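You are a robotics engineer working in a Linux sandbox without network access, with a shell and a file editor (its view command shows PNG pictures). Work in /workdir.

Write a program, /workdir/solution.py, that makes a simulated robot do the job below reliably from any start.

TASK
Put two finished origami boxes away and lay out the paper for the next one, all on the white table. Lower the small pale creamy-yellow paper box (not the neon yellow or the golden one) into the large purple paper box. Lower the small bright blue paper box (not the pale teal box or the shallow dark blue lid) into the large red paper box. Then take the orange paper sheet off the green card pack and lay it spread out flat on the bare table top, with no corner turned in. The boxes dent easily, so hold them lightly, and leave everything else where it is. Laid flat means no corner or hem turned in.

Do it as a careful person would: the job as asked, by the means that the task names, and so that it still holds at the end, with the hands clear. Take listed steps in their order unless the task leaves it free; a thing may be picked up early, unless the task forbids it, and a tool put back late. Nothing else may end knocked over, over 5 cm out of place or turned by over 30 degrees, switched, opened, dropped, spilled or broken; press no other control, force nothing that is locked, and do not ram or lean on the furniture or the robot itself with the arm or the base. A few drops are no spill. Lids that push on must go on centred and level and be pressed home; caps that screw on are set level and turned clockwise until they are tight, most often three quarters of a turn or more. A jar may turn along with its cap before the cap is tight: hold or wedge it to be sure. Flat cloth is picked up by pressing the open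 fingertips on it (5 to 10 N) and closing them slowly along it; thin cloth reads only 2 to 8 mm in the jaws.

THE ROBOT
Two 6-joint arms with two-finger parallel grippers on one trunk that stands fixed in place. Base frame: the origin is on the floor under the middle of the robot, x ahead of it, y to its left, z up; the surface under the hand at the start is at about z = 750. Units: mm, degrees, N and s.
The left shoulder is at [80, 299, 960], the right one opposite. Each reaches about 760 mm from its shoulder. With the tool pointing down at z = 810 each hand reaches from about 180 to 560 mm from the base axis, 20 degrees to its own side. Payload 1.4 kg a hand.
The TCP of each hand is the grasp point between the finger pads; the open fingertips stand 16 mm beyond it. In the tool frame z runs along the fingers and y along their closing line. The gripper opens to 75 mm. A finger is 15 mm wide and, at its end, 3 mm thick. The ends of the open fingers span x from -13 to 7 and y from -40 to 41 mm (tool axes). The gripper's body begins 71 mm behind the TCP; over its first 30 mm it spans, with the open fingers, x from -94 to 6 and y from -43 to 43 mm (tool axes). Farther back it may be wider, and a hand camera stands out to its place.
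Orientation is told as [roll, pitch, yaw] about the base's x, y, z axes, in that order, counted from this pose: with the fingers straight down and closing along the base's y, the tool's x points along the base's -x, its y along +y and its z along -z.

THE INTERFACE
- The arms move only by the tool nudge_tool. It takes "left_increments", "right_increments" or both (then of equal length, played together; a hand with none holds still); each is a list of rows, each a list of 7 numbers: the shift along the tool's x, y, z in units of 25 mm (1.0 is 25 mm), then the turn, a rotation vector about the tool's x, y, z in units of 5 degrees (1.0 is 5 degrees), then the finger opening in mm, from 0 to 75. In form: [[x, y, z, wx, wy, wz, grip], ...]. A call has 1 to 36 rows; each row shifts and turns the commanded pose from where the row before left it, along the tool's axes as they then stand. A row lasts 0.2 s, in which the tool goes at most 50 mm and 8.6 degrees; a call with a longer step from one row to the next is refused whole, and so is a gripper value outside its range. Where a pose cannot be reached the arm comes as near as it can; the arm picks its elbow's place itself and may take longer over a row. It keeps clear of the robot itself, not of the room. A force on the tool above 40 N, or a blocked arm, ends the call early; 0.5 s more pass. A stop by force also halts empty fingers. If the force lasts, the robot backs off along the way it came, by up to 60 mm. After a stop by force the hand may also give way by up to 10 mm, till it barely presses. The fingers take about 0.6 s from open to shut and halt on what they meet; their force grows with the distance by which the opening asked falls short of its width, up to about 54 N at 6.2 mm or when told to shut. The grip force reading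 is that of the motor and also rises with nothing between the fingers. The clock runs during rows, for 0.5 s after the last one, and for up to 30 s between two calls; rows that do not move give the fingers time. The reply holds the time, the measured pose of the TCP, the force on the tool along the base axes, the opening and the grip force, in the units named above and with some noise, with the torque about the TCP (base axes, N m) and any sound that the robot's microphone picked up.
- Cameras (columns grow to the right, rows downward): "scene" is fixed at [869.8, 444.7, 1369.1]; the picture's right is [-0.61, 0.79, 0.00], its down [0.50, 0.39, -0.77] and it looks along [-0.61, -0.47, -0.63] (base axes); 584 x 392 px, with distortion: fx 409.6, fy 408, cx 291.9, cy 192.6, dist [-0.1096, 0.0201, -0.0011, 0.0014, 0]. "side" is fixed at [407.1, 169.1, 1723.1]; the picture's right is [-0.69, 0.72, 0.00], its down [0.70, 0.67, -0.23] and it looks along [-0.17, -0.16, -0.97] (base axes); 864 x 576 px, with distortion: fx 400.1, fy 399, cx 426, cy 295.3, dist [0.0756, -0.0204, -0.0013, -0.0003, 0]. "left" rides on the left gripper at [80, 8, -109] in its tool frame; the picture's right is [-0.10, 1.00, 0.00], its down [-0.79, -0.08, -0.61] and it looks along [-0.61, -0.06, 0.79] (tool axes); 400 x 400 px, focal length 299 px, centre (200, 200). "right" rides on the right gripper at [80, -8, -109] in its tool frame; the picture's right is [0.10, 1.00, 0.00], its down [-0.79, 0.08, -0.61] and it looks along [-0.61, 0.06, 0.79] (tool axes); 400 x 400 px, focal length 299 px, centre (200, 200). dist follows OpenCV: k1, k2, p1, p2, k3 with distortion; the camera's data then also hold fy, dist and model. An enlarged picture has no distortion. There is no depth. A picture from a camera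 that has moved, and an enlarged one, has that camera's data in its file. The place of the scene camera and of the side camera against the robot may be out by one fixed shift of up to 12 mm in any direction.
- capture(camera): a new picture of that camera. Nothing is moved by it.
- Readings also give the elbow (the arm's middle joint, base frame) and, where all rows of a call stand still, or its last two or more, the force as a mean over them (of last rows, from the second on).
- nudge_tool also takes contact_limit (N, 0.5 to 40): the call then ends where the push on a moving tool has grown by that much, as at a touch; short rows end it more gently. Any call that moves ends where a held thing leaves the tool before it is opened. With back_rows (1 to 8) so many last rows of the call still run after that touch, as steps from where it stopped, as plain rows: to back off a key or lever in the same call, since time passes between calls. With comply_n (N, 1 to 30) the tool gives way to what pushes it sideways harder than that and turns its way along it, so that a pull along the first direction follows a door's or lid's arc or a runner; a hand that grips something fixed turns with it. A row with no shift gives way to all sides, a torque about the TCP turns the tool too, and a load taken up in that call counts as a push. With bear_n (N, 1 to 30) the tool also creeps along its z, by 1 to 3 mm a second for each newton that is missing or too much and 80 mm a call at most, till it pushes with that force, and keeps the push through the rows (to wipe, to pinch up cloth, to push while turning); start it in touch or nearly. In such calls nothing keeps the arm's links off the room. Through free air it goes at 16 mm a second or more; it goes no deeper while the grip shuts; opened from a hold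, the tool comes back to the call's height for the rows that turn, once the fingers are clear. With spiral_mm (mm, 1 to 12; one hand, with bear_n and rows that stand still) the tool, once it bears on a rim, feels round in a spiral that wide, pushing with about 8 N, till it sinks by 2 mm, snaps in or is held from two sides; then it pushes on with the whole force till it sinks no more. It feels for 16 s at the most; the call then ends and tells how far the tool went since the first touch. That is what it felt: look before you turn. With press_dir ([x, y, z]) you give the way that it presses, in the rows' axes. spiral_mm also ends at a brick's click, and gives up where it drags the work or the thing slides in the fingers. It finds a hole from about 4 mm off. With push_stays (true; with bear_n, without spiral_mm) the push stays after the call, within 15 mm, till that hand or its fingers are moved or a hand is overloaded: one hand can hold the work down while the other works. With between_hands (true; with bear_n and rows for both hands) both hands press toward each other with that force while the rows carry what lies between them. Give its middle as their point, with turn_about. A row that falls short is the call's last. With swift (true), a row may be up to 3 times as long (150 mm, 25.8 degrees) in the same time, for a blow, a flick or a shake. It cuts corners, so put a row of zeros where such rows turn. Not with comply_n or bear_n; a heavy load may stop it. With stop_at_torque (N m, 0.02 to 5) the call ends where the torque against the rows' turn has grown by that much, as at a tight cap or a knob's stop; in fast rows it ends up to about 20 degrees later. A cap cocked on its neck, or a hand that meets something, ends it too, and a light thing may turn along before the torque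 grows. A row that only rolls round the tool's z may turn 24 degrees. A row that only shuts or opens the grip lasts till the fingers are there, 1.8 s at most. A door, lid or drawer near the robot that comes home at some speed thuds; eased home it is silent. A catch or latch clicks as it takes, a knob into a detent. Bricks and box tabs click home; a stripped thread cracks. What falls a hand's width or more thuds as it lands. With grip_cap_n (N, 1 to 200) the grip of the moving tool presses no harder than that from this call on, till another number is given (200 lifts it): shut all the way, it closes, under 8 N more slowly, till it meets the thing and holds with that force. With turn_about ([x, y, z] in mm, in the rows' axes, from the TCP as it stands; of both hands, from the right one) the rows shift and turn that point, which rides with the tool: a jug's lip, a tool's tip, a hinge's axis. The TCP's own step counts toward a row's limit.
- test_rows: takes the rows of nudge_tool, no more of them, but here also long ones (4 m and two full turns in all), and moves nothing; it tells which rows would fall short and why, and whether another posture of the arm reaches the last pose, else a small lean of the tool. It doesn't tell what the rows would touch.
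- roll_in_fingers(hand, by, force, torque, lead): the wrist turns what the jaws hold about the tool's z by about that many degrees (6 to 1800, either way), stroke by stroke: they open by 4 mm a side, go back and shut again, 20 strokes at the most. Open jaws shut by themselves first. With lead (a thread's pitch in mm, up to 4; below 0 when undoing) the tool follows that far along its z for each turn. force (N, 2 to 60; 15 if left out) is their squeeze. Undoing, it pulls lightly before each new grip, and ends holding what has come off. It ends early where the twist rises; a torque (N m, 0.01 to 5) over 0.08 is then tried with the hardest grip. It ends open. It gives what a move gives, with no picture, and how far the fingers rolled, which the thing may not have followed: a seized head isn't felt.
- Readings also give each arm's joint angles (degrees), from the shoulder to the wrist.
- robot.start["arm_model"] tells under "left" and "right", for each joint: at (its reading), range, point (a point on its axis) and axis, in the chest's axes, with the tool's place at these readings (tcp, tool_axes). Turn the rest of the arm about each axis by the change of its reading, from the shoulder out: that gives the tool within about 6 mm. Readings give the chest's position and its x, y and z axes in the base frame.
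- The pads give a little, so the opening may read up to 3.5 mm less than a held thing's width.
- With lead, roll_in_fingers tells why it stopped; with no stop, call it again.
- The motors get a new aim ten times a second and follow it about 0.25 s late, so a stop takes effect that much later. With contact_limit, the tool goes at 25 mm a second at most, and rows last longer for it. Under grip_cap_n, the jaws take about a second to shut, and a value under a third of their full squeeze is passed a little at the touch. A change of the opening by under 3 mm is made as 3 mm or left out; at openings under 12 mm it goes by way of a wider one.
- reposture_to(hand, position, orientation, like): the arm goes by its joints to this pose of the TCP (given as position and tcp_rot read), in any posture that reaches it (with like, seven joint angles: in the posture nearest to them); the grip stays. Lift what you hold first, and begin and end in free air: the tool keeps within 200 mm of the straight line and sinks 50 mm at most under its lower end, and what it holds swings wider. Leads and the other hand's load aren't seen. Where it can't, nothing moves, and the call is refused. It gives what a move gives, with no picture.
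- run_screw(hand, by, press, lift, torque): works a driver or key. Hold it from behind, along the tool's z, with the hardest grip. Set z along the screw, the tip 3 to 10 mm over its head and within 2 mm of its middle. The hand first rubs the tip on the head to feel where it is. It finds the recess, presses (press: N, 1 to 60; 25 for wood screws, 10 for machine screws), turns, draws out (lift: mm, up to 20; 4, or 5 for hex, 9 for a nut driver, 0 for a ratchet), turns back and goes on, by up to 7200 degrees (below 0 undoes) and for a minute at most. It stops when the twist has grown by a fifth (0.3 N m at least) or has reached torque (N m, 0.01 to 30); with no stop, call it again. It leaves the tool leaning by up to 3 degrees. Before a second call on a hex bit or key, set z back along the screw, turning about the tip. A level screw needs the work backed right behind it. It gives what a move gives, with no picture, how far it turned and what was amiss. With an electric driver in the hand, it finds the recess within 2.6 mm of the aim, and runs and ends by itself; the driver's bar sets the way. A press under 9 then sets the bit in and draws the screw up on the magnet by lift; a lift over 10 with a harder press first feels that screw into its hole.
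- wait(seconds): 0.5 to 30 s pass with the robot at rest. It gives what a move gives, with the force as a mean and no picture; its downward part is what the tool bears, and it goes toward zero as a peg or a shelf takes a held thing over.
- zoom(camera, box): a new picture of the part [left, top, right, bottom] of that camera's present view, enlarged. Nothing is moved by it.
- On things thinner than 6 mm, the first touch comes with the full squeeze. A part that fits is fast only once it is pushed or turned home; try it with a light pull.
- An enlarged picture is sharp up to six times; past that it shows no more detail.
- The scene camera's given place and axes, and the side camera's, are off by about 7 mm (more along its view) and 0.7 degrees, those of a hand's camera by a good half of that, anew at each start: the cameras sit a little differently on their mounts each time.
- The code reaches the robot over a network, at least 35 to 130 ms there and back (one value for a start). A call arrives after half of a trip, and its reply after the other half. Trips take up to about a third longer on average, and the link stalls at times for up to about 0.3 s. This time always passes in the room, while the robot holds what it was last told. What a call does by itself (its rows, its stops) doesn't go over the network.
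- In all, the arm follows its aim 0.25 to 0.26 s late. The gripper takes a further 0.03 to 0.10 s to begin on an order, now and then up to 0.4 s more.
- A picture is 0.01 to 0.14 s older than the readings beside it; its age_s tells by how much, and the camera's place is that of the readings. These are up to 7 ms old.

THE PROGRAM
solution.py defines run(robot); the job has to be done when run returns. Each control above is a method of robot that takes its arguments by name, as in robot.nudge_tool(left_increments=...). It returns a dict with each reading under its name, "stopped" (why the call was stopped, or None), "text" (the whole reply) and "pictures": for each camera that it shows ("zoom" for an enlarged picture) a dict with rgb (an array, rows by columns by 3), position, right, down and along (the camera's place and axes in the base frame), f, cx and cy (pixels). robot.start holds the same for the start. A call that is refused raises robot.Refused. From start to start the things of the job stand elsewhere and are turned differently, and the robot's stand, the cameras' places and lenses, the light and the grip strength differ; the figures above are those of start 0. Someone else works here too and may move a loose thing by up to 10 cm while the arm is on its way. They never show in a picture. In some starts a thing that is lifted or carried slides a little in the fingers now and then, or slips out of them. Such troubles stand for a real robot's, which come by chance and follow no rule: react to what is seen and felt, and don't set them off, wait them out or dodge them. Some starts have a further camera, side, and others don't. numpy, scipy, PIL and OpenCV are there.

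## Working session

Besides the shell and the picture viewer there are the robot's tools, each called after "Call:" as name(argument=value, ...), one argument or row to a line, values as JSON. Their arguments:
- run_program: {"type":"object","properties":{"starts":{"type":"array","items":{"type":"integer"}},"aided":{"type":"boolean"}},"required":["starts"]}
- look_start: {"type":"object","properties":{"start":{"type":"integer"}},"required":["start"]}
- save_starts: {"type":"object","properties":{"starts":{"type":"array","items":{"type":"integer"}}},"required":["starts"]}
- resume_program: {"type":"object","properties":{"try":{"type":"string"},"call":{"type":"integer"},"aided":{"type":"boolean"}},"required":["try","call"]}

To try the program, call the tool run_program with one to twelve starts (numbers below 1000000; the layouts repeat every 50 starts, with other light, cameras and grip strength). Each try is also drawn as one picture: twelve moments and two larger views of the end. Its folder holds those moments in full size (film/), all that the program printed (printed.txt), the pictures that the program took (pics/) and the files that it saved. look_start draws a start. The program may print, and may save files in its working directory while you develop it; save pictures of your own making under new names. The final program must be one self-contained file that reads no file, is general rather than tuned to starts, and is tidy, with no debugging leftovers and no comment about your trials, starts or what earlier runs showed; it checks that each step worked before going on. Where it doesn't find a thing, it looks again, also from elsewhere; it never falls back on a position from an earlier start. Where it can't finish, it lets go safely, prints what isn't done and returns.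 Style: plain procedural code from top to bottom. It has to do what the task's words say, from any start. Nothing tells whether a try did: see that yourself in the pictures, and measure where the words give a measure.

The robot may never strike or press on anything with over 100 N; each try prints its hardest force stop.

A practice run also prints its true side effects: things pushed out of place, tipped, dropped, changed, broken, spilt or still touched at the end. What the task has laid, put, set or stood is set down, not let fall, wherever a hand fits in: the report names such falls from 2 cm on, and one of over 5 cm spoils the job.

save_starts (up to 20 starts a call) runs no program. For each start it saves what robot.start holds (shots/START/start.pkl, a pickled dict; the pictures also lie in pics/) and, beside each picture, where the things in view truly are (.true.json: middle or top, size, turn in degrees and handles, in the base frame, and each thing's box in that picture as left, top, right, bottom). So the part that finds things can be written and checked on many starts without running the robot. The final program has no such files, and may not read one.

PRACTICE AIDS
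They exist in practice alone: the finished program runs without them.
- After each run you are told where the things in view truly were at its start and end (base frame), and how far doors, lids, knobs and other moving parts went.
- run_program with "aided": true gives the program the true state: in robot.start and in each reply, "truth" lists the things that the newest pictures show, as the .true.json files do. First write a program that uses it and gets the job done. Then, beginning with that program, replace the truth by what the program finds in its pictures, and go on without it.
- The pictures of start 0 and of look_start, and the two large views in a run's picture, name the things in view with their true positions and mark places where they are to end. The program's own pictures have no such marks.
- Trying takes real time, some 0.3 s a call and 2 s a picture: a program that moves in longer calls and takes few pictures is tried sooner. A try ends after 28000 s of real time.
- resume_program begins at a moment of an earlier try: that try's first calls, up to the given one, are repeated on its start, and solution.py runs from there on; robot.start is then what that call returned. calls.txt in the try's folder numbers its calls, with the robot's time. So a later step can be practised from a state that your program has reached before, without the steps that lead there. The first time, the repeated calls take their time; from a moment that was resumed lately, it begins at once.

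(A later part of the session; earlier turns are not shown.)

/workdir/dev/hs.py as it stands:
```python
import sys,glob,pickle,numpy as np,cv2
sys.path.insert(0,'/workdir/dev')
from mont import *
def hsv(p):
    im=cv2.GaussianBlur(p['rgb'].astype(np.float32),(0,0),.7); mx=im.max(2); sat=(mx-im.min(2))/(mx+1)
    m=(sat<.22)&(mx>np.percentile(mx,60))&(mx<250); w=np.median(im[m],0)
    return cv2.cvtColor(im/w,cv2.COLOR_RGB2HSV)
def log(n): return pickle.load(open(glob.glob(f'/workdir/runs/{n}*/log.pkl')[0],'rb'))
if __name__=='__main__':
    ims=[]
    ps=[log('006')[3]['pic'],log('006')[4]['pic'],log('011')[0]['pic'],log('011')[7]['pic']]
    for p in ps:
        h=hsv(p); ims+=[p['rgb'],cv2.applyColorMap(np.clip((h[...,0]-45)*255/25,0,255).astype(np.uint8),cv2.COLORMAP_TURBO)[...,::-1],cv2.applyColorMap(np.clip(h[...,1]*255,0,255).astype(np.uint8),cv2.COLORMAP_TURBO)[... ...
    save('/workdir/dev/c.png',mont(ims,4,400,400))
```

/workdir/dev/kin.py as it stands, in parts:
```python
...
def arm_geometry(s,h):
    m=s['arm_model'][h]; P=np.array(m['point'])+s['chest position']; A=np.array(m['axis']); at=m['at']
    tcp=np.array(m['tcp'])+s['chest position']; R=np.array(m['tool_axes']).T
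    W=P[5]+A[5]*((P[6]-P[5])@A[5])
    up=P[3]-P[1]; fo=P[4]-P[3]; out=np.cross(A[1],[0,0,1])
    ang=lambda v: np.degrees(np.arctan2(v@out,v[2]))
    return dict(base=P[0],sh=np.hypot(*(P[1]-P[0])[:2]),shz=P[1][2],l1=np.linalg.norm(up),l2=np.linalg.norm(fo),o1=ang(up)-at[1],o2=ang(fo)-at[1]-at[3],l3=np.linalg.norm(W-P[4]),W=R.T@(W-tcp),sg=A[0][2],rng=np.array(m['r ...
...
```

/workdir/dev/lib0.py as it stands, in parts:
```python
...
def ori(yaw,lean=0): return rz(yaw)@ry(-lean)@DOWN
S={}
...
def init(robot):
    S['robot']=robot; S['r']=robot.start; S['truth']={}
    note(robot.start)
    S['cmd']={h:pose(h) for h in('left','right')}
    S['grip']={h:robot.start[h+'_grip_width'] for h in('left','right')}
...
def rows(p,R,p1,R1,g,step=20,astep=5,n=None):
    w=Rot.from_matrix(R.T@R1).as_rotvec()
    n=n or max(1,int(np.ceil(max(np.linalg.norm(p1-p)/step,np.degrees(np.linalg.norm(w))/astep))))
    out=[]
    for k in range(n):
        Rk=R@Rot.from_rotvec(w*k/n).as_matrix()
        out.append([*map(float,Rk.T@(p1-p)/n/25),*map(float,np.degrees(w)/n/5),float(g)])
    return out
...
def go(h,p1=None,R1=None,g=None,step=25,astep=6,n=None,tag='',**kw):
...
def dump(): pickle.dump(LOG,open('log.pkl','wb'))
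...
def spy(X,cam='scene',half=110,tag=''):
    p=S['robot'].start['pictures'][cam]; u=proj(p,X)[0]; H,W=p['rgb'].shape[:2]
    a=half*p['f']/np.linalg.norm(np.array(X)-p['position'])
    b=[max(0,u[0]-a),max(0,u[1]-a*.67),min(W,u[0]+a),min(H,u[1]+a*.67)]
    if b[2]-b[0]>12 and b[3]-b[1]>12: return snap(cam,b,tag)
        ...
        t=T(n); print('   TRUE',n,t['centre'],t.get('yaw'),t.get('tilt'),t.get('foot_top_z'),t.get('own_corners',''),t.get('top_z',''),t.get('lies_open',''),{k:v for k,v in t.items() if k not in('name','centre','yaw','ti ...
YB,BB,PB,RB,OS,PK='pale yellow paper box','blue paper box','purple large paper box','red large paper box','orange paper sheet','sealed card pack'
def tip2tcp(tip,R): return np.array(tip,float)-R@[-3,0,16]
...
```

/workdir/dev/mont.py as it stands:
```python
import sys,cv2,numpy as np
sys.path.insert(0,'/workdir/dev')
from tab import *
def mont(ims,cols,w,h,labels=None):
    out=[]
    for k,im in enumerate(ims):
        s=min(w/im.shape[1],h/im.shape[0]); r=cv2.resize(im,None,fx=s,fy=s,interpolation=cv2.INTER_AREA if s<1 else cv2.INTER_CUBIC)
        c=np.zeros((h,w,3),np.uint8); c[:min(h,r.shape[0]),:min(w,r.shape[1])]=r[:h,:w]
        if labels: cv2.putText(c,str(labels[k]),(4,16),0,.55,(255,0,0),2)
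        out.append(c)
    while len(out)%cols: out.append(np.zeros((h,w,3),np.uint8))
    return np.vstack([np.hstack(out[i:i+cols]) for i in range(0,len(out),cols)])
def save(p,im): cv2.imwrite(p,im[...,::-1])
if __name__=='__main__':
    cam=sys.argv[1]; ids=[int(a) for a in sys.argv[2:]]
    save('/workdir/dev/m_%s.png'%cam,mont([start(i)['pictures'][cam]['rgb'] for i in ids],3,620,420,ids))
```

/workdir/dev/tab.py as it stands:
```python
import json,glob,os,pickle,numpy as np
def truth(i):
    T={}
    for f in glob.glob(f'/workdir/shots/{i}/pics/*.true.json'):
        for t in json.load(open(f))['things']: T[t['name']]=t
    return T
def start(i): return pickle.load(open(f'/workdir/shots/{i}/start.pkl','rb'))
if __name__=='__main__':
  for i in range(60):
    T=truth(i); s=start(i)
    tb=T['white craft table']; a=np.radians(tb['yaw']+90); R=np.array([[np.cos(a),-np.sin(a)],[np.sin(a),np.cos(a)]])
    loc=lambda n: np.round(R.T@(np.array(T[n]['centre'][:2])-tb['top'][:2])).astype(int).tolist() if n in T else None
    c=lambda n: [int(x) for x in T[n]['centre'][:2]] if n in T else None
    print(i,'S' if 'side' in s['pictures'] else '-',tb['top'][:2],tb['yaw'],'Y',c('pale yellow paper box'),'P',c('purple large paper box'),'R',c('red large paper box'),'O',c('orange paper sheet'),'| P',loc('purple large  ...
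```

View /workdir/dev/c.png

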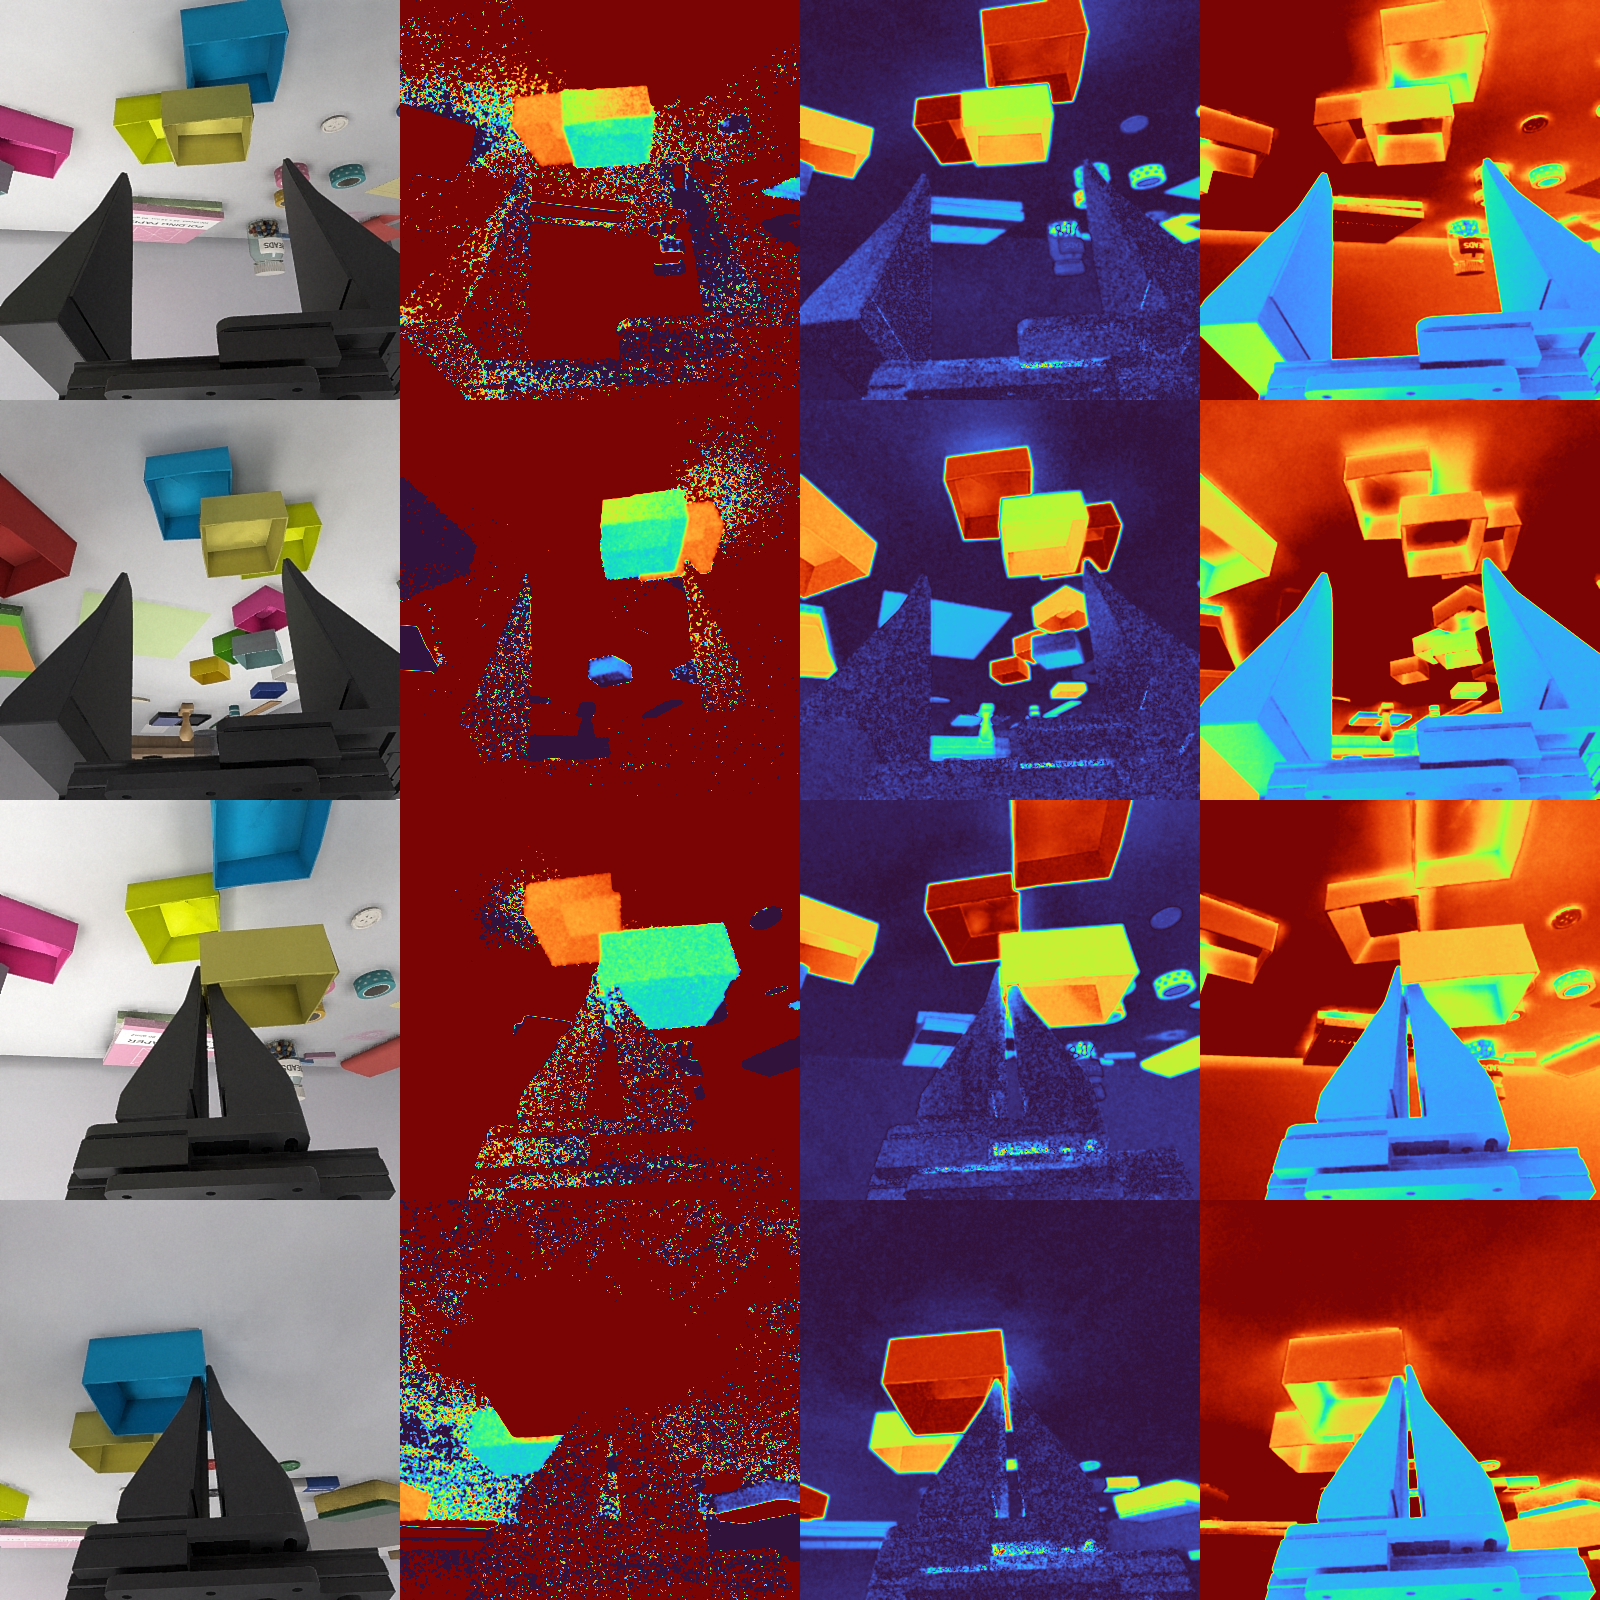

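```bash
cd /workdir; cat > dev/vis0.py <<'E'
import numpy as np, cv2
from scipy.spatial.transform import Rotation
TABLE=750.
SIZE={'yellow':(53.5,53.5,26),'blue':(55,55,26),'purple':(74,74,36),'red':(74,74,36),'sheet':(150,150,0),'pack':(212,150,13)}
COLOUR={'yellow':(56,11,.30,.86),'blue':(197,13,.45,1),'purple':(264,18,.25,.85),'red':(1,12,.40,1),'sheet':(27,9,.45,.92),'pack':(95,20,.28,1)}
CORNERS=np.array([[x,y,z] for x in(-.5,.5) for y in(-.5,.5) for z in(0,1)])
def turn(axis,d): return Rotation.from_euler(axis,d,degrees=True).as_matrix()
def prepare(pic):
    rgb=cv2.GaussianBlur(pic['rgb'].astype(np.float32),(0,0),.7); top=rgb.max(2)
    grey=(top-rgb.min(2)<.22*top)&(top<250)
    grey&=top>=np.percentile(top[grey],60)
    white=np.median(rgb[grey],0)
    pic=dict(pic); pic['even']=rgb/white
    pic['hue'],pic['sat'],pic['val']=cv2.split(cv2.cvtColor(pic['even'],cv2.COLOR_RGB2HSV))
    pic['axes']=np.array([pic['right'],pic['down'],pic['along']]).T
    pic['dark']=(pic['val']<.42)&(pic['sat']*pic['val']<.07)
    return pic
def project(pic,X):
    q=(X-pic['position'])@pic['axes']; z=np.maximum(q[...,2],1); x,y=q[...,0]/z,q[...,1]/z
    if 'dist' in pic:
        k1,k2,p1,p2,_=pic['dist']; r2=np.minimum(x*x+y*y,2.5); d=1+k1*r2+k2*r2*r2
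        x,y=x*d+2*p1*x*y+p2*(r2+2*x*x),y*d+p1*(r2+2*y*y)+2*p2*x*y
    return np.stack([x*pic['f']+pic['cx']-.5,y*pic.get('fy',pic['f'])+pic['cy']-.5],-1)
def ground(pic,uv,z):
    n=(np.array(uv,float)+.5-[pic['cx'],pic['cy']])/[pic['f'],pic.get('fy',pic['f'])]
    if 'dist' in pic: n=cv2.undistortPoints(n.reshape(1,1,2),np.eye(3),np.array(pic['dist'])).ravel()
    ray=pic['axes']@[*n,1]
    return pic['position']+ray*(z-pic['position'][2])/min(ray[2],-.01)
def coloured(pic,name):
    h,w,lo,hi=COLOUR[name]
    return (abs((pic['hue']-h+180)%360-180)<w)&(pic['sat']>lo)&(pic['sat']<=hi)&(pic['sat']*pic['val']>.07)
def evidence(pic,name,front=()):
    hidden=pic['dark'].copy()
    for o in front: hidden|=coloured(pic,o)
    hidden=cv2.dilate(cv2.morphologyEx(hidden.astype(np.uint8),cv2.MORPH_OPEN,np.ones((3,3))),np.ones((5,5)))>0
    return np.where(hidden,0,np.where(coloured(pic,name),1,-1)).astype(np.float32)
def body(name): return CORNERS*SIZE[name]
def sample(im,uv): return cv2.remap(im,uv.astype(np.float32),None,cv2.INTER_LINEAR,borderMode=cv2.BORDER_CONSTANT,borderValue=0)
def edge_points(pic,ev,B,at,axes,reach):
    uv=project(pic,at+B@axes.T); hull=cv2.convexHull(uv.astype(np.float32),returnPoints=False).ravel()
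    P,N=[],[]
    for a,b in zip(hull,np.roll(hull,-1)):
        d=uv[b]-uv[a]; L=np.linalg.norm(d)
        n=np.array([d[1],-d[0]])/max(L,1e-6); n*=np.sign(n@(uv[a]-uv.mean(0)))
        k=int(np.clip(np.linalg.norm(B[b]-B[a])/3,0,L/2))
        for t in np.linspace(.06,.94,k): P.append(B[a]+t*(B[b]-B[a])); N.append(n)
    if len(P)<6: return None
    P,N=np.array(P),np.array(N); U=project(pic,at+P@axes.T)
    s=np.arange(-reach-3,reach+4); prof=sample(ev,U[:,None]+s[:,None]*N[:,None])
    step=prof[:,:-6]+prof[:,1:-5]+prof[:,2:-4]-prof[:,4:-2]-prof[:,5:-1]-prof[:,6:]
    k=np.argmax(step-.3*abs(s[3:-3])/reach,1); good=step[np.arange(len(P)),k]>4
    U=U+s[3:-3][k][:,None]*N
    s=np.arange(-3,3.1,.5); rgb=sample(pic['even'],U[:,None]+s[:,None]*N[:,None])
    d=rgb[:,:2].mean(1)-rgb[:,-2:].mean(1); al=np.einsum('nkc,nc->nk',rgb-rgb[:,-2:].mean(1)[:,None],d)/((d*d).sum(1)[:,None]+1e-6)
    U=U+(np.clip(al,0,1).sum(1)*.5-3.25)[:,None]*N
    return P[good],N[good],U[good]
def refine(pic,ev,name,at,axes,spread,B=None,x0=None):
    B=body(name) if B is None else B
    def pose(x): return at+x[:3],Rotation.from_rotvec(np.radians(x[3:])).as_matrix()@axes
    x=np.zeros(6) if x0 is None else x0; spread=np.array(spread,float)
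    scale=pic['f']/np.linalg.norm(at-pic['position']); e=None
    for reach in (12,8,5,3,3):
        e=edge_points(pic,ev,B,*pose(x),int(reach*scale)+2)
        if e is None or len(e[0])<6: break
        P,N,U=e
        def miss(x): a,R=pose(x); return ((project(pic,a+P@R.T)-U)*N).sum(1)/max(scale,.5)
        for it in range(4):
            r=miss(x); J=np.array([miss(x+d*.1)-r for d in np.eye(6)]).T/.1
            w=1/(1+(r/(reach/4))**2)/1.5**2
            H=J.T@(J*w[:,None])+np.diag(spread**-2)
            x=x-np.linalg.solve(H,J.T@(r*w)+x/spread**2)
    a,R=pose(x)
    out=dict(name=name,at=a,axes=R,e=e)
    m=np.zeros(ev.shape,np.uint8); cv2.fillConvexPoly(m,cv2.convexHull(np.round(project(pic,a+B@R.T)*4).astype(np.int32)),1,shift=2)
    k=max(3,int(6*scale)); ring=(cv2.dilate(m,np.ones((2*k+1,2*k+1)))>0)&(m==0)
    hit=(ev[m>0]>0).sum(); out['match']=hit/max(1,(ev[m>0]!=0).sum()+2*(ev[ring]>0).sum())
    out['seen']=hit/max(1,cv2.contourArea(cv2.convexHull(project(pic,a+B@R.T).astype(np.float32))))
    if e is not None and len(e[0])>=6: out['rms']=np.sqrt(np.mean(np.minimum(miss(x)**2,9))); out['sd']=np.sqrt(np.diag(np.linalg.inv(H)))
    return out
def align(pic,ev,name,at,turns):
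    B=body(name); uv=project(pic,at+B); mid=uv.mean(0); span=np.ptp(uv,axis=0).max(); k=40/span
    M=np.array([[k,0,50-k*mid[0]],[0,k,50-k*mid[1]]]); roi=cv2.warpAffine(ev,M,(101,101))
    best=(-1e9,)
    for R in turns:
        t=np.zeros((61,61),np.float32); q=(project(pic,at+B@R.T)-mid)*k+30
        cv2.fillConvexPoly(t,cv2.convexHull(np.round(q*4).astype(np.int32)),1,shift=2)
        _,v,_,l=cv2.minMaxLoc(cv2.matchTemplate(roi,t,cv2.TM_CCORR))
        if v>best[0]: best=(v,R,(np.array(l)-20)/k)
    _,R,d=best
    c=at+B.mean(0); return at+ground(pic,project(pic,c)+d,c[2])-c,R
def locate(pic,name,z,near=None,radius=1e9,front=(),spread=(40,40,15,3,3,30)):
    ev=evidence(pic,name,front); m=cv2.morphologyEx((ev>0).astype(np.uint8),cv2.MORPH_OPEN,np.ones((3,3)))
    n,_,st,cen=cv2.connectedComponentsWithStats(m); out=[]
    L,W,H=SIZE[name]
    for i in range(1,n):
        at=ground(pic,cen[i],z+H/2)-[0,0,H/2]
        if near is not None and np.hypot(*(at-near)[:2])>radius: continue
        if np.hypot(*at[:2])>1000: continue
        share=st[i,4]/max(1,cv2.contourArea(cv2.convexHull(project(pic,at+body(name)).astype(np.float32))))
        if not .12<share<2.2: continue
        turns=[turn('z',a) for a in range(0,90 if L==W else 180,10)]
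        for _ in range(2): at,R=align(pic,ev,name,at,turns)
        out.append(refine(pic,ev,name,at,R,spread))
    return sorted(out,key=lambda t:-t['match']*t['seen']**.5)
def draw(pic,ts,k=1):
    im=cv2.resize(pic['rgb'],None,fx=k,fy=k,interpolation=cv2.INTER_CUBIC)
    for t in ts:
        uv=(project(pic,t['at']+body(t['name'])@t['axes'].T)+.5)*k-.5
        for a in range(8):
            for b in range(a):
                if (CORNERS[a]!=CORNERS[b]).sum()==1: cv2.line(im,*[tuple(np.round(uv[c]*4).astype(int).tolist()) for c in(a,b)],(255,255,255),1,cv2.LINE_AA,2)
        if t.get('e') is not None:
            for u in t['e'][2]: cv2.circle(im,tuple(np.round((u+.5)*k-.5).astype(int).tolist()),1,(255,0,255),-1)
    return im
NAMES={'yellow':'pale yellow paper box','blue':'blue paper box','purple':'purple large paper box','red':'red large paper box','sheet':'orange paper sheet','pack':'sealed card pack'}
E
cat > dev/t1.py <<'E'
import sys; sys.path.insert(0,'/workdir/dev')
from vis0 import *
from hs import log,mont,save
np.set_printoptions(precision=1,suppress=True,linewidth=200)
ims=[]
for k,e in enumerate(log('006')[:8]):
    p=prepare(e['pic']); ts=[]
    for n in('yellow','blue','purple','red'):
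        T=e['truth'][NAMES[n]]; c=np.array(T['centre']); c[2]=T['foot_top_z'][0]
        r=locate(p,n,c[2],c,100,front=('yellow',) if n=='blue' else ())
        if r:
            t=r[0]; ts.append(t); yaw=np.degrees(np.arctan2(t['axes'][1,0],t['axes'][0,0]))
            print(k,n,'d',t['at']-c,'yaw %.1f'%((yaw-T['yaw']+45)%90-45),'up',np.degrees(t['axes'][:2,2]),'match %.2f seen %.2f rms %.2f'%(t['match'],t['seen'],t.get('rms',9)),t.get('sd'),'tcp',np.array(e['r']['left_position']))
    ims.append(draw(p,ts,1.5))
save('/workdir/dev/c.png',mont(ims,4,500,500))
E
time python3 dev/t1.py
```

```text
0 yellow d [ 5.2 -5.3 -1.8] yaw -1.4 up [2.3 1.6] match 0.85 seen 0.95 rms 0.88 [2.7 0.5 1.8 1.3 1.3 1.5] tcp [400.4 260.5 903.4]
0 blue d [10.8 -5.7 -8.3] yaw 0.5 up [-0.8  0.9] match 0.93 seen 0.83 rms 0.35 [2.1 0.5 1.9 1.7 1.9 1.4] tcp [400.4 260.5 903.4]
0 red d [ 0.6 -3.9  2. ] yaw -0.0 up [0.6 0.6] match 0.97 seen 0.99 rms 0.19 [0.6 0.6 0.7 0.9 1.  0.4] tcp [400.4 260.5 903.4]
1 yellow d [-1.2 -4.2  0.5] yaw -0.5 up [3.6 0.3] match 0.91 seen 0.97 rms 0.88 [2.7 1.  1.8 1.5 1.  1.1] tcp [498.5 201.4 882.3]
1 blue d [ 4.4 -1.7 -5.4] yaw -0.6 up [-0.4  2. ] match 0.95 seen 0.85 rms 0.40 [1.5 0.9 1.4 1.3 1.8 1. ] tcp [498.5 201.4 882.3]
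2 yellow d [0.1 0.5 0.2] yaw -0.1 up [2.8 1.6] match 0.92 seen 0.99 rms 0.66 [1.3 0.7 0.9 1.1 1.1 0.9] tcp [560.8 209.9 854.9]
2 blue d [ 2.4  2.7 -3.8] yaw -0.0 up [-0.1  1.4] match 0.97 seen 0.86 rms 0.58 [0.9 0.9 1.2 1.4 2.  1. ] tcp [560.8 209.9 854.9]
3 yellow d [-0.  -2.1  0.2] yaw -0.7 up [2.7 1.5] match 0.91 seen 0.98 rms 0.68 [1.3 0.7 0.9 1.2 1.1 1. ] tcp [561.7 206.9 855.3]
3 blue d [ 2.   0.1 -3.5] yaw -0.4 up [0.1 1.5] match 0.97 seen 0.86 rms 0.62 [0.9 0.9 1.2 1.4 2.  1. ] tcp [561.7 206.9 855.3]
4 yellow d [ 3.6 -0.8  1.9] yaw 0.1 up [-0.8 -0.9] match 0.91 seen 0.99 rms 0.98 [1.  1.  1.1 1.4 1.7 1. ] tcp [560.7 259.3 864.1]
4 blue d [ 5.4 -3.5 -3.5] yaw 1.0 up [-0.1 -0. ] match 0.97 seen 0.80 rms 0.46 [0.7 1.3 1.5 1.8 1.9 1. ] tcp [560.7 259.3 864.1]
4 red d [ 3.  -2.2  0.6] yaw 0.1 up [-0.3  1.2] match 0.97 seen 0.47 rms 0.09 [0.7 5.3 4.1 1.  1.6 1.2] tcp [560.7 259.3 864.1]
5 yellow d [ 1.1 -3.8 -0.7] yaw 0.7 up [-0.1  0.1] match 0.87 seen 0.30 rms 0.15 [14.2  2.2 14.   2.9  2.9  3.6] tcp [402.9 201.1 876.8]
5 blue d [ 0.3 -4.8 -0.3] yaw 1.0 up [-0.2  0.1] match 0.97 seen 0.67 rms 0.07 [10.7  1.7 14.4  2.8  2.2  1.4] tcp [402.9 201.1 876.8]
5 purple d [-0.  -4.4 -0.8] yaw -0.4 up [0.2 0.2] match 0.99 seen 0.27 rms 0.21 [ 3.1  8.1 14.1  2.8  1.4  0.7] tcp [402.9 201.1 876.8]
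5 red d [ 0.8 -5.2 -0.1] yaw 0.1 up [0.6 1.3] match 0.97 seen 0.99 rms 0.17 [0.5 0.7 0.8 1.4 1.3 0.5] tcp [402.9 201.1 876.8]
6 blue d [ 6.2  2.1 -8. ] yaw 1.4 up [ 0.9 -0.4] match 0.91 seen 0.44 rms 0.30 [5.6 2.8 5.6 2.3 2.7 1.2] tcp [400.  197.9 876.6]
6 red d [-0.3 -2.7  2.3] yaw 0.3 up [-0.   1.8] match 0.97 seen 0.99 rms 0.22 [0.3 0.3 0.7 1.1 1.1 0.4] tcp [400.  197.9 876.6]
7 blue d [ 1.6 -4.4 -3.6] yaw 0.3 up [-0.4  1.2] match 0.88 seen 0.57 rms 0.57 [11.9  1.8  8.4  2.4  2.7  3.1] tcp [300.3 200.2 878.4]
7 purple d [-0.9 -4.6  1.9] yaw -0.4 up [0.2 1.5] match 0.98 seen 1.00 rms 0.36 [0.3 0.7 0.7 1.4 1.1 0.4] tcp [300.3 200.2 878.4]
7 red d [-0.3 -6.3  0. ] yaw -0.0 up [0.9 1.3] match 0.95 seen 0.98 rms 0.17 [0.9 0.5 0.9 1.  0.9 0.7] tcp [300.3 200.2 878.4]
real	0m1.396s
user	0m1.267s
sys	0m0.169s
```

View /workdir/dev/c.png

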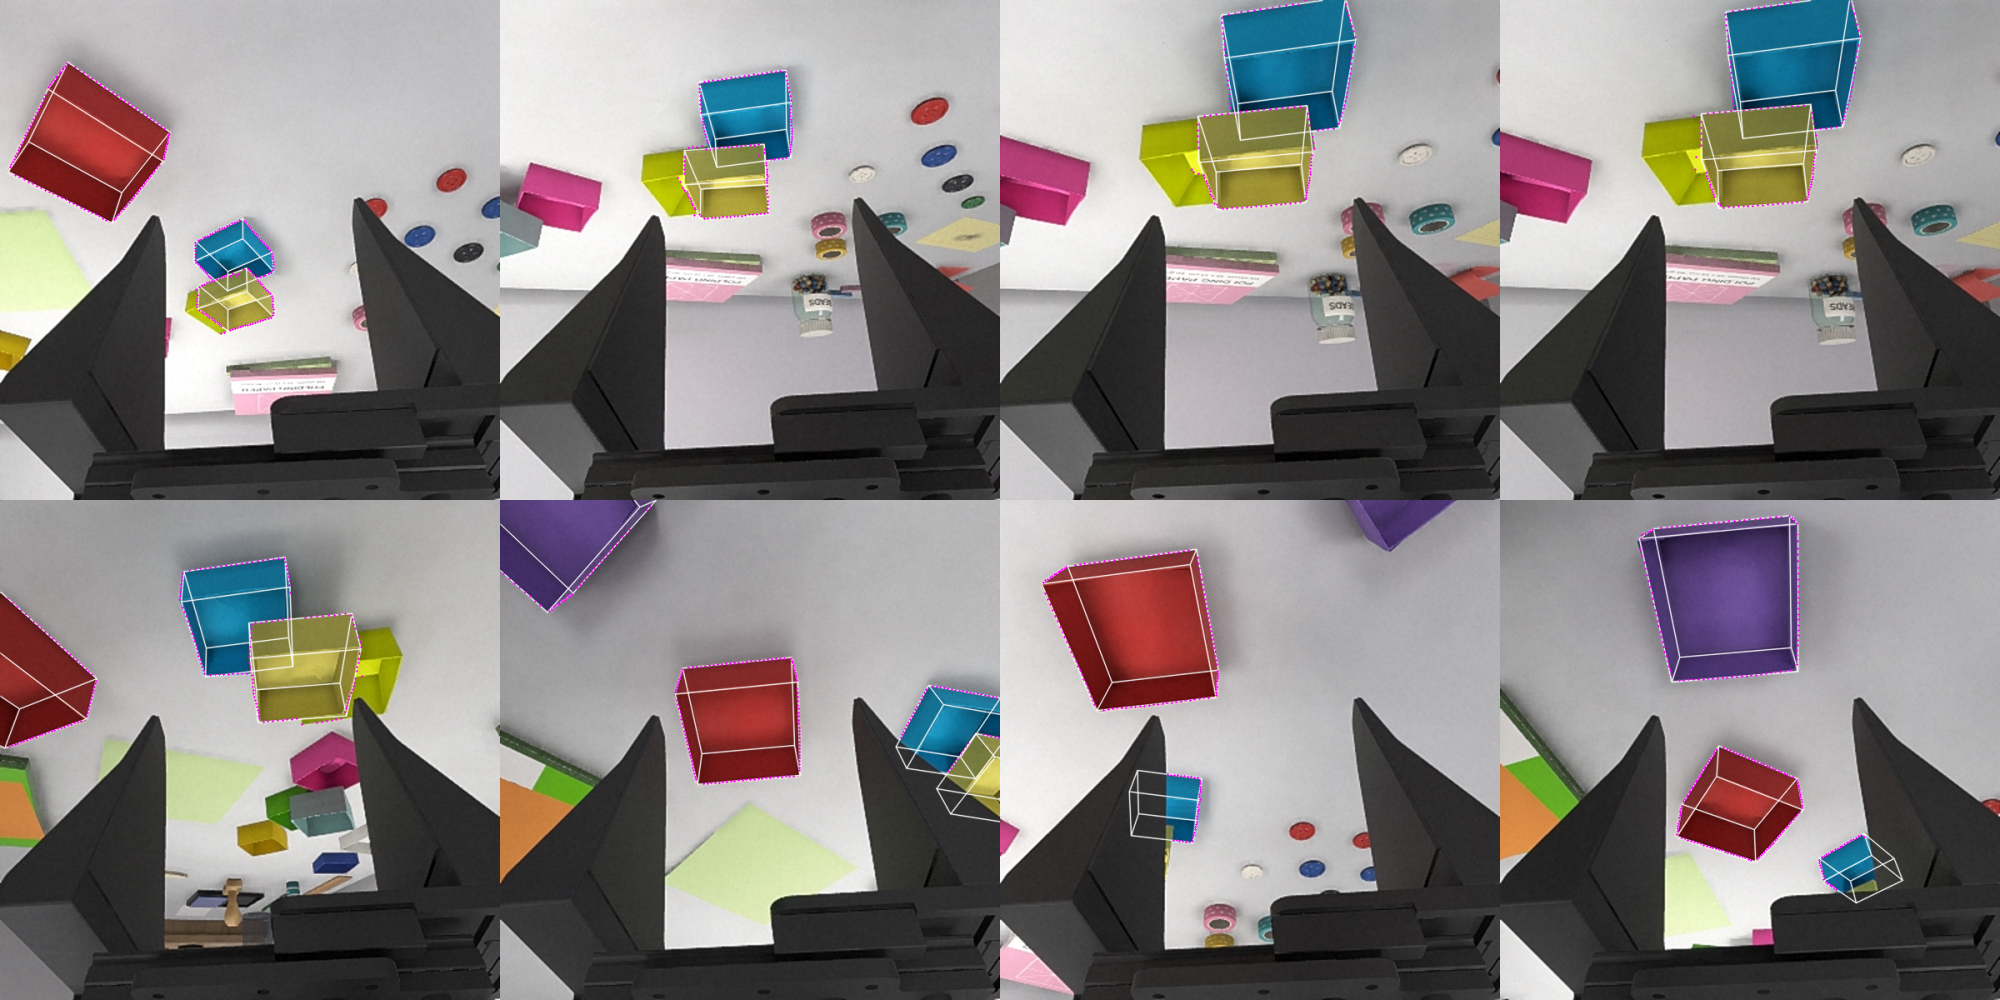

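```bash
cd /workdir; python3 - <<'E'
import re
s=open('dev/vis0.py').read()
s=s.replace("'blue':(55,55,26)","'blue':(54.2,54.2,26)")
s=s.replace("""    return (abs((pic['hue']-h+180)%360-180)<w)&(pic['sat']>lo)&(pic['sat']<=hi)&(pic['sat']*pic['val']>.07)""",
"""    off=(pic['hue']-h+180)%360-180
    if name=='yellow': hi=hi-.03*np.maximum(off,0)
    return (abs(off)<w)&(pic['sat']>lo)&(pic['sat']<=hi)&(pic['sat']*pic['val']>.07)""")
s=s.replace("    if e is not None and len(e[0])>=6: out","""    core=(cv2.erode(m,np.ones((3,3)))>0)&(pic['sat']>.25)&(abs((pic['hue']-COLOUR[name][0]+180)%360-180)<20)&(ev!=0)
    out['col']=(np.median((pic['hue'][core]+20)%360-20),np.median(pic['sat'][core]),np.median(pic['val'][core])) if core.any() else (0,0,0); out['px']=int(hit)
    if e is not None and len(e[0])>=6: out""")
open('dev/vis0.py','w').write(s)
E
cat > dev/t2.py <<'E'
import sys; sys.path.insert(0,'/workdir/dev')
from vis0 import *
from tab import *
np.set_printoptions(precision=1,suppress=True,linewidth=200)
rec=[]
for i in range(60):
  s=start(i); TT=truth(i)
  for cam,p in s['pictures'].items():
    p=prepare(p)
    for n in NAMES:
        if NAMES[n] not in TT: continue
        T=TT[NAMES[n]]; c=np.array(T['centre']); c[2]=T['foot_top_z'][0] if n!='sheet' else 763
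        fr={'blue':('yellow',),'pack':('sheet',)}.get(n,())
        for t in locate(p,n,763 if n in('yellow','sheet') else 750,front=fr,spread=(40,40,8,2,2,30)):
            t.pop('e'); t.update(i=i,cam=cam,d=t['at']-c,true=np.hypot(*(t['at']-c)[:2])<55,dyaw=(np.degrees(np.arctan2(t['axes'][1,0],t['axes'][0,0]))-T.get('yaw',TT[NAMES['pack']]['yaw']+4)+45)%90-45)
            rec.append(t)
pickle.dump(rec,open('dev/rec.pkl','wb'))
E
time python3 dev/t2.py; cat > dev/t3.py <<'E'
import pickle,numpy as np
np.set_printoptions(precision=2,suppress=True,linewidth=200)
rec=pickle.load(open('dev/rec.pkl','rb'))
for n in('yellow','blue','purple','red','sheet','pack'):
    print('==',n)
    for cam in('scene','side','left','right'):
        R=[t for t in rec if t['name']==n and t['cam']==cam and t['true'] and t['seen']>.45]
        if not R: continue
        pc=lambda f,q=(0,10,50,90,100): np.percentile([f(t) for t in R],q)
        print(cam,len({t['i'] for t in R}),'err',pc(lambda t:np.hypot(*t['d'][:2]),(50,90,100)),'yaw',pc(lambda t:abs(t['dyaw']),(50,90,100)),'match',pc(lambda t:t['match'],(0,10,50)),'hue',pc(lambda t:t['col'][0],(0,50,100)),'sat',pc(lambda t:t['col'][1],(0,50,100)),'rms',pc(lambda t:t.get('rms',9),(50,100)))
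    F=sorted([t for t in rec if t['name']==n and not t['true'] and t['seen']>.35],key=lambda t:-t['match'])
    for t in F[:9]: print('  false',t['i'],t['cam'],t['at'].round(),'match %.2f seen %.2f rms %.2f'%(t['match'],t['seen'],t.get('rms',9)),np.array(t['col']),t['px'],t['d'].round())
E
python3 dev/t3.py
```

```text
== yellow
scene 60 err [17.58 30.53 47.98] yaw [1.02 2.35 3.65] match [0.78 0.83 0.88] hue [53.36 54.45 55.99] sat [0.53 0.56 0.59] rms [0.88 1.33]
side 60 err [ 7.82 15.96 33.38] yaw [0.58 1.5  2.1 ] match [0.83 0.85 0.88] hue [53.88 54.52 55.85] sat [0.54 0.56 0.59] rms [0.99 1.52]
left 42 err [17.62 35.02 52.86] yaw [2.19 5.22 8.5 ] match [0.79 0.82 0.86] hue [55.11 55.76 57.51] sat [0.51 0.53 0.56] rms [1.12 1.66]
right 19 err [23.06 36.76 43.63] yaw [1.55 4.66 6.14] match [0.82 0.86 0.9 ] hue [53.95 54.35 58.55] sat [0.52 0.56 0.58] rms [0.76 1.18]
  false 44 side [697. -76. 759.] match 0.89 seen 0.94 rms 0.63 [51.79  0.73  1.28] 1038 [  95. -307.  -16.]
  false 42 scene [ 442. -548.  761.] match 0.88 seen 0.98 rms 1.31 [49.3   0.76  1.05] 213 [-147. -286.  -14.]
  false 6 side [ 712. -128.  759.] match 0.87 seen 0.92 rms 0.72 [50.5   0.76  1.28] 956 [ 110. -309.  -16.]
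  false 12 side [753. -83. 759.] match 0.87 seen 0.91 rms 0.64 [49.99  0.79  1.3 ] 1468 [ 101. -314.  -16.]
  false 57 side [ 436. -545.  754.] match 0.85 seen 0.90 rms 0.73 [50.18  0.79  1.27] 1063 [-153. -283.  -21.]
  false 14 side [750. -79. 756.] match 0.85 seen 0.91 rms 0.93 [50.84  0.75  1.24] 823 [  98. -310.  -19.]
  false 31 side [653. -82. 756.] match 0.85 seen 0.88 rms 0.71 [55.39  0.78  1.34] 1047 [ 101. -313.  -19.]
  false 10 side [744. -89. 759.] match 0.85 seen 0.90 rms 0.66 [50.65  0.75  1.23] 598 [  92. -320.  -16.]
  false 50 side [698. -92. 759.] match 0.84 seen 0.90 rms 0.63 [50.08  0.79  1.27] 695 [  96. -323.  -16.]
== blue
scene 47 err [13.16 22.14 38.78] yaw [1.01 2.16 2.55] match [0.8  0.82 0.87] hue [194.76 195.97 197.2 ] sat [0.81 0.84 0.87] rms [0.51 1.1 ]
side 60 err [ 8.04 13.46 25.82] yaw [0.5  0.97 1.45] match [0.85 0.87 0.9 ] hue [195.01 195.89 197.26] sat [0.81 0.84 0.87] rms [0.46 0.73]
left 39 err [16.64 34.08 46.94] yaw [1.65 4.97 8.99] match [0.79 0.87 0.9 ] hue [195.22 196.09 197.32] sat [0.84 0.86 0.9 ] rms [0.51 1.84]
right 18 err [24.66 37.56 44.48] yaw [2.61 5.9  7.53] match [0.84 0.85 0.92] hue [196.95 197.23 197.9 ] sat [0.87 0.88 0.89] rms [0.32 1.58]
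== purple
scene 60 err [ 9.44 18.2  26.39] yaw [0.45 0.89 1.63] match [0.86 0.89 0.92] hue [261.19 262.62 265.08] sat [0.44 0.47 0.49] rms [0.38 0.61]
side 57 err [ 8.4  14.12 23.61] yaw [0.26 0.7  1.43] match [0.84 0.92 0.95] hue [261.58 262.43 264.66] sat [0.44 0.47 0.5 ] rms [0.45 1.03]
left 54 err [13.17 25.28 38.89] yaw [1.44 4.12 9.29] match [0.91 0.93 0.96] hue [261.13 262.59 263.97] sat [0.44 0.47 0.49] rms [0.37 0.8 ]
right 8 err [14.63 28.41 33.53] yaw [1.37 4.59 5.92] match [0.95 0.95 0.96] hue [261.82 262.68 263.33] sat [0.45 0.47 0.47] rms [0.37 0.58]
  false 47 right [ 501. -583.  750.] match 0.96 seen 0.56 rms 0.16 [264.36   0.42   0.86] 2323 [  131. -1074.    -0.]
  false 19 right [563.  38. 733.] match 0.91 seen 0.48 rms 0.47 [261.92   0.47   0.5 ] 987 [-63.  23. -17.]
  false 12 side [ 579. -595.  750.] match 0.90 seen 0.48 rms 0.45 [263.5    0.43   0.86] 1537 [ 142. -889.    0.]
  false 20 side [ 599. -594.  750.] match 0.87 seen 0.59 rms 0.36 [263.12   0.43   0.86] 1624 [ 186. -932.    0.]
  false 35 side [  -7. -755.  751.] match 0.86 seen 0.61 rms 0.81 [263.07   0.43   0.81] 986 [-475. -865.    1.]
  false 31 scene [ 494. -608.  750.] match 0.83 seen 0.69 rms 0.99 [263.47   0.43   0.84] 677 [  172. -1017.    -0.]
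  false 48 side [ 535. -508.  750.] match 0.83 seen 0.58 rms 0.32 [263.48   0.43   0.78] 852 [  160. -1023.    -0.]
  false 33 side [ 502. -604.  751.] match 0.82 seen 0.99 rms 0.92 [263.6    0.44   0.83] 2521 [  213. -1027.     1.]
  false 57 side [ -39. -782.  751.] match 0.78 seen 0.97 rms 0.70 [263.12   0.43   0.84] 2493 [-452. -842.    1.]
== red
scene 60 err [11.54 19.25 27.64] yaw [0.39 0.93 1.22] match [0.86 0.89 0.91] hue [0.53 1.39 2.32] sat [0.69 0.72 0.74] rms [0.29 0.84]
side 59 err [ 8.47 13.63 23.26] yaw [0.27 0.58 0.88] match [0.89 0.92 0.94] hue [1.04 1.64 2.35] sat [0.71 0.73 0.76] rms [0.26 0.59]
left 57 err [12.2  25.75 36.74] yaw [1.58 4.18 9.07] match [0.91 0.94 0.95] hue [0.61 1.46 1.96] sat [0.68 0.72 0.76] rms [0.24 0.49]
right 40 err [20.32 29.52 34.99] yaw [1.81 5.41 6.78] match [0.92 0.94 0.95] hue [0.71 1.32 1.83] sat [0.7  0.72 0.74] rms [0.25 0.68]
  false 41 right [531. 271. 751.] match 0.90 seen 0.71 rms 1.18 [1.83 0.7  0.74] 2030 [53. 64.  1.]
  false 19 right [ 959. -161.  750.] match 0.71 seen 0.67 rms 1.29 [2.98 0.56 0.81] 667 [ 507. -129.    0.]
== sheet
scene 59 err [10.76 23.24 31.7 ] yaw [0.4  0.83 1.5 ] match [0.86 0.89 0.92] hue [25.98 27.69 30.24] sat [0.66 0.68 0.72] rms [0.36 0.73]
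side 54 err [ 8.26 14.11 23.27] yaw [0.15 0.43 0.78] match [0.59 0.88 0.95] hue [26.1  27.86 29.07] sat [0.67 0.68 0.72] rms [0.26 0.89]
right 42 err [14.08 26.23 37.19] yaw [1.77 5.35 6.39] match [0.95 0.95 0.96] hue [26.27 28.16 29.01] sat [0.67 0.68 0.69] rms [0.24 0.37]
  false 25 side [ 158. -248.  763.] match 0.68 seen 0.35 rms 1.00 [25.93  0.71  0.79] 2859 [-40.  63.   0.]
  false 55 side [ 200. -280.  763.] match 0.56 seen 0.45 rms 1.42 [26.3   0.71  0.7 ] 2534 [-33.  66.  -0.]
== pack
  false 53 scene [ 414. -449.  738.] match 0.49 seen 0.51 rms 1.31 [80.4   0.28  1.23] 3698 [ 216. -138.  -12.]
  false 7 scene [ 433. -443.  753.] match 0.48 seen 0.52 rms 2.55 [81.35  0.29  1.32] 1661 [ 235. -132.    3.]
real	0m49.117s
user	0m47.570s
sys	0m1.158s
```

```bash
cd /workdir; cat > dev/e7.py <<'E'
def run(robot):
    init(robot); h='right'
    go(h,[330,-330,950],ori(0),g=20,tag='park')
    p0,R0=S['cmd'][h]; out=[]
    def probe(tag,tip,R,d,show=False):
        p=tip2tcp(tip,R); up=p.copy(); up[2]=max(p[2],950)
        rs=rows(p0,R0,up,R,20,n=1)+rows(up,R,p,R,20,n=1)+rows(p,R,p+np.array(d)*34,R,20,n=34)
        r=robot.test_rows(right_increments=rs)
        t={k:v for k,v in r.items() if k not in('truth','pictures','text')}
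        out.append((tag,tip,R,d,r['text']))
        if show: print(tag,r['text'][:900])
    probe('top',[130,-120,970],ori(0),[0,0,-3],True)
    for lean in (0,-15,-25,15):
        for yaw in (0,-30,-60,-90,30,60,90):
            probe(('front',yaw,lean),[330,-330,763],ori(yaw,lean),[-5,0,0],yaw==0 and lean==0)
    for lean in (0,-20):
        for yaw in (-180,-150,-120,-90,-60,-30,0):
            probe(('end',yaw,lean),[130,-580,752],ori(yaw,lean),[0,5,0])
    pickle.dump(out,open('probe.pkl','wb'))
    go(h,[330,-330,850],ori(0)); 
    for cam in('scene','side'): spy([300,-330,900],cam,230)
    go(h,[330,-330,850],ori(-60),g=0); 
    for cam in('scene','side'): spy([300,-330,900],cam,230)
    dump()
E
cat dev/lib0.py dev/e7.py > solution.py
```

```text
(no output)
```

Call:
run_program(
  starts=[3],
  aided=true,
)

```text
start 3: the program ran to its end; ended at 12 s after 50 calls; force stops 0; side effects: none; picture: runs/012_start3/film.png
truly, at the start (base frame, mm): pale yellow paper box middle [589.0, -262.0, 788.0], turned -110.0 degrees; purple large paper box middle [479.0, -173.0, 768.0], turned -62.0 degrees; blue paper box middle [565.0, -235.0, 763.0], turned -109.0 degrees; red large paper box middle [351.0, 12.0, 768.0], turned 136.0 degrees; orange paper sheet middle [198.0, -311.0, 763.0], its own corners [[191.0, -205.0, 763.0], [92.0, -319.0, 763.0], [205.0, -417.0, 763.0], [304.0, -304.0, 763.0]], 100% lying open; white craft table top [347.0, -346.0, 750.0], turned -135.0 degrees; sealed card pack middle [198.0, -311.0, 756.0], turned -135.0 degrees; pale green paper sheet middle [403.0, -403.0, 751.0], its own corners [[407.0, -297.0, 752.0], [297.0, -398.0, 754.0], [398.0, -509.0, 750.0], [509.0, -407.0, 750.0]], 100% lying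 open; pale teal paper box middle [546.0, -458.0, 788.0], turned -93.0 degrees; golden yellow paper box middle [441.0, -557.0, 763.0], turned -180.0 degrees; green paper box middle [514.0, -488.0, 763.0], turned -166.0 degrees; hot pink paper box middle [571.0, -416.0, 763.0], turned -152.0 degrees; bone folder middle [195.0, -626.0, 753.0], turned -51.0 degrees; neon yellow paper box middle [606.0, -306.0, 763.0], turned -107.0 degrees; coat button middle [629.0, -120.0, 752.0], turned -106.0 degrees; coat button middle [654.0, -60.0, 752.0], turned -69.0 degrees
truly, at the end (base frame, mm): pale yellow paper box middle [589.0, -262.0, 788.0], turned -110.0 degrees; purple large paper box middle [479.0, -173.0, 768.0], turned -62.0 degrees; blue paper box middle [565.0, -235.0, 763.0], turned -109.0 degrees; red large paper box middle [351.0, 12.0, 768.0], turned 136.0 degrees; orange paper sheet middle [198.0, -311.0, 763.0], its own corners [[191.0, -205.0, 763.0], [92.0, -319.0, 763.0], [205.0, -417.0, 763.0], [304.0, -304.0, 763.0]], 100% lying open; white craft table top [347.0, -346.0, 750.0], turned -135.0 degrees; pale green paper sheet middle [403.0, -403.0, 751.0], its own corners [[407.0, -297.0, 752.0], [297.0, -398.0, 754.0], [398.0, -509.0, 750.0], [509.0, -407.0, 750.0]], 100% lying open; sealed card pack middle [198.0, -311.0, 756.0], turned -135.0 degrees; pale teal paper box middle [546.0, -458.0, 788.0], turned -93.0 degrees; green paper box middle [514.0, -488.0, 763.0], turned -166.0 degrees; hot pink paper box middle [571.0, -416.0, 763.0], turned -152.0 degrees; golden yellow paper box middle [441.0, -557.0, 763.0], turned -180.0 degrees; neon yellow paper box middle [606.0, -306.0, 763.0], turned -107.0 degrees; bone folder middle [195.0,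 -626.0, 753.0], turned -51.0 degrees; coat button middle [629.0, -120.0, 752.0], turned -106.0 degrees; coat button middle [686.0, -177.0, 752.0], turned -48.0 degrees
park t 1.6 p [327.2, -328.8, 951.3] err [-2.8  1.2  1.3] rerr [-0.1  0.  -0.2] F [-6.0, 2.1, -2.0] g 20.5 0.1 q [-5.3, 9.1, 0.0, 101.2, 69.7, 90.1, -5.1]  
top every row is in reach
('front', 0, 0) right hand would fall short: row 29, 30, 31, 32, 33, 34, 35, 36 (row 29: the arm would meet the robot's body; short by 4.0 mm and 0.0 degrees; no clear posture reaches the last pose from here)
 t 8.8 p [332.5, -329.3, 853.2] err [2.5 0.7 3.2] rerr [-0.2 -0.5 -0.2] F [0.3, -0.2, 2.2] g 20.5 0.0 q [-5.2, 16.1, 0.0, 116.0, 47.3, 90.2, -5.1]  
 t 11.7 p [329.8, -328.5, 848.6] err [-0.2  1.5 -1.4] rerr [0.  0.4 0.7] F [5.0, 0.5, -1.1] g 0.0 41.6 q [-12.7, 13.9, 0.0, 120.2, 46.2, 90.1, 46.6]
```

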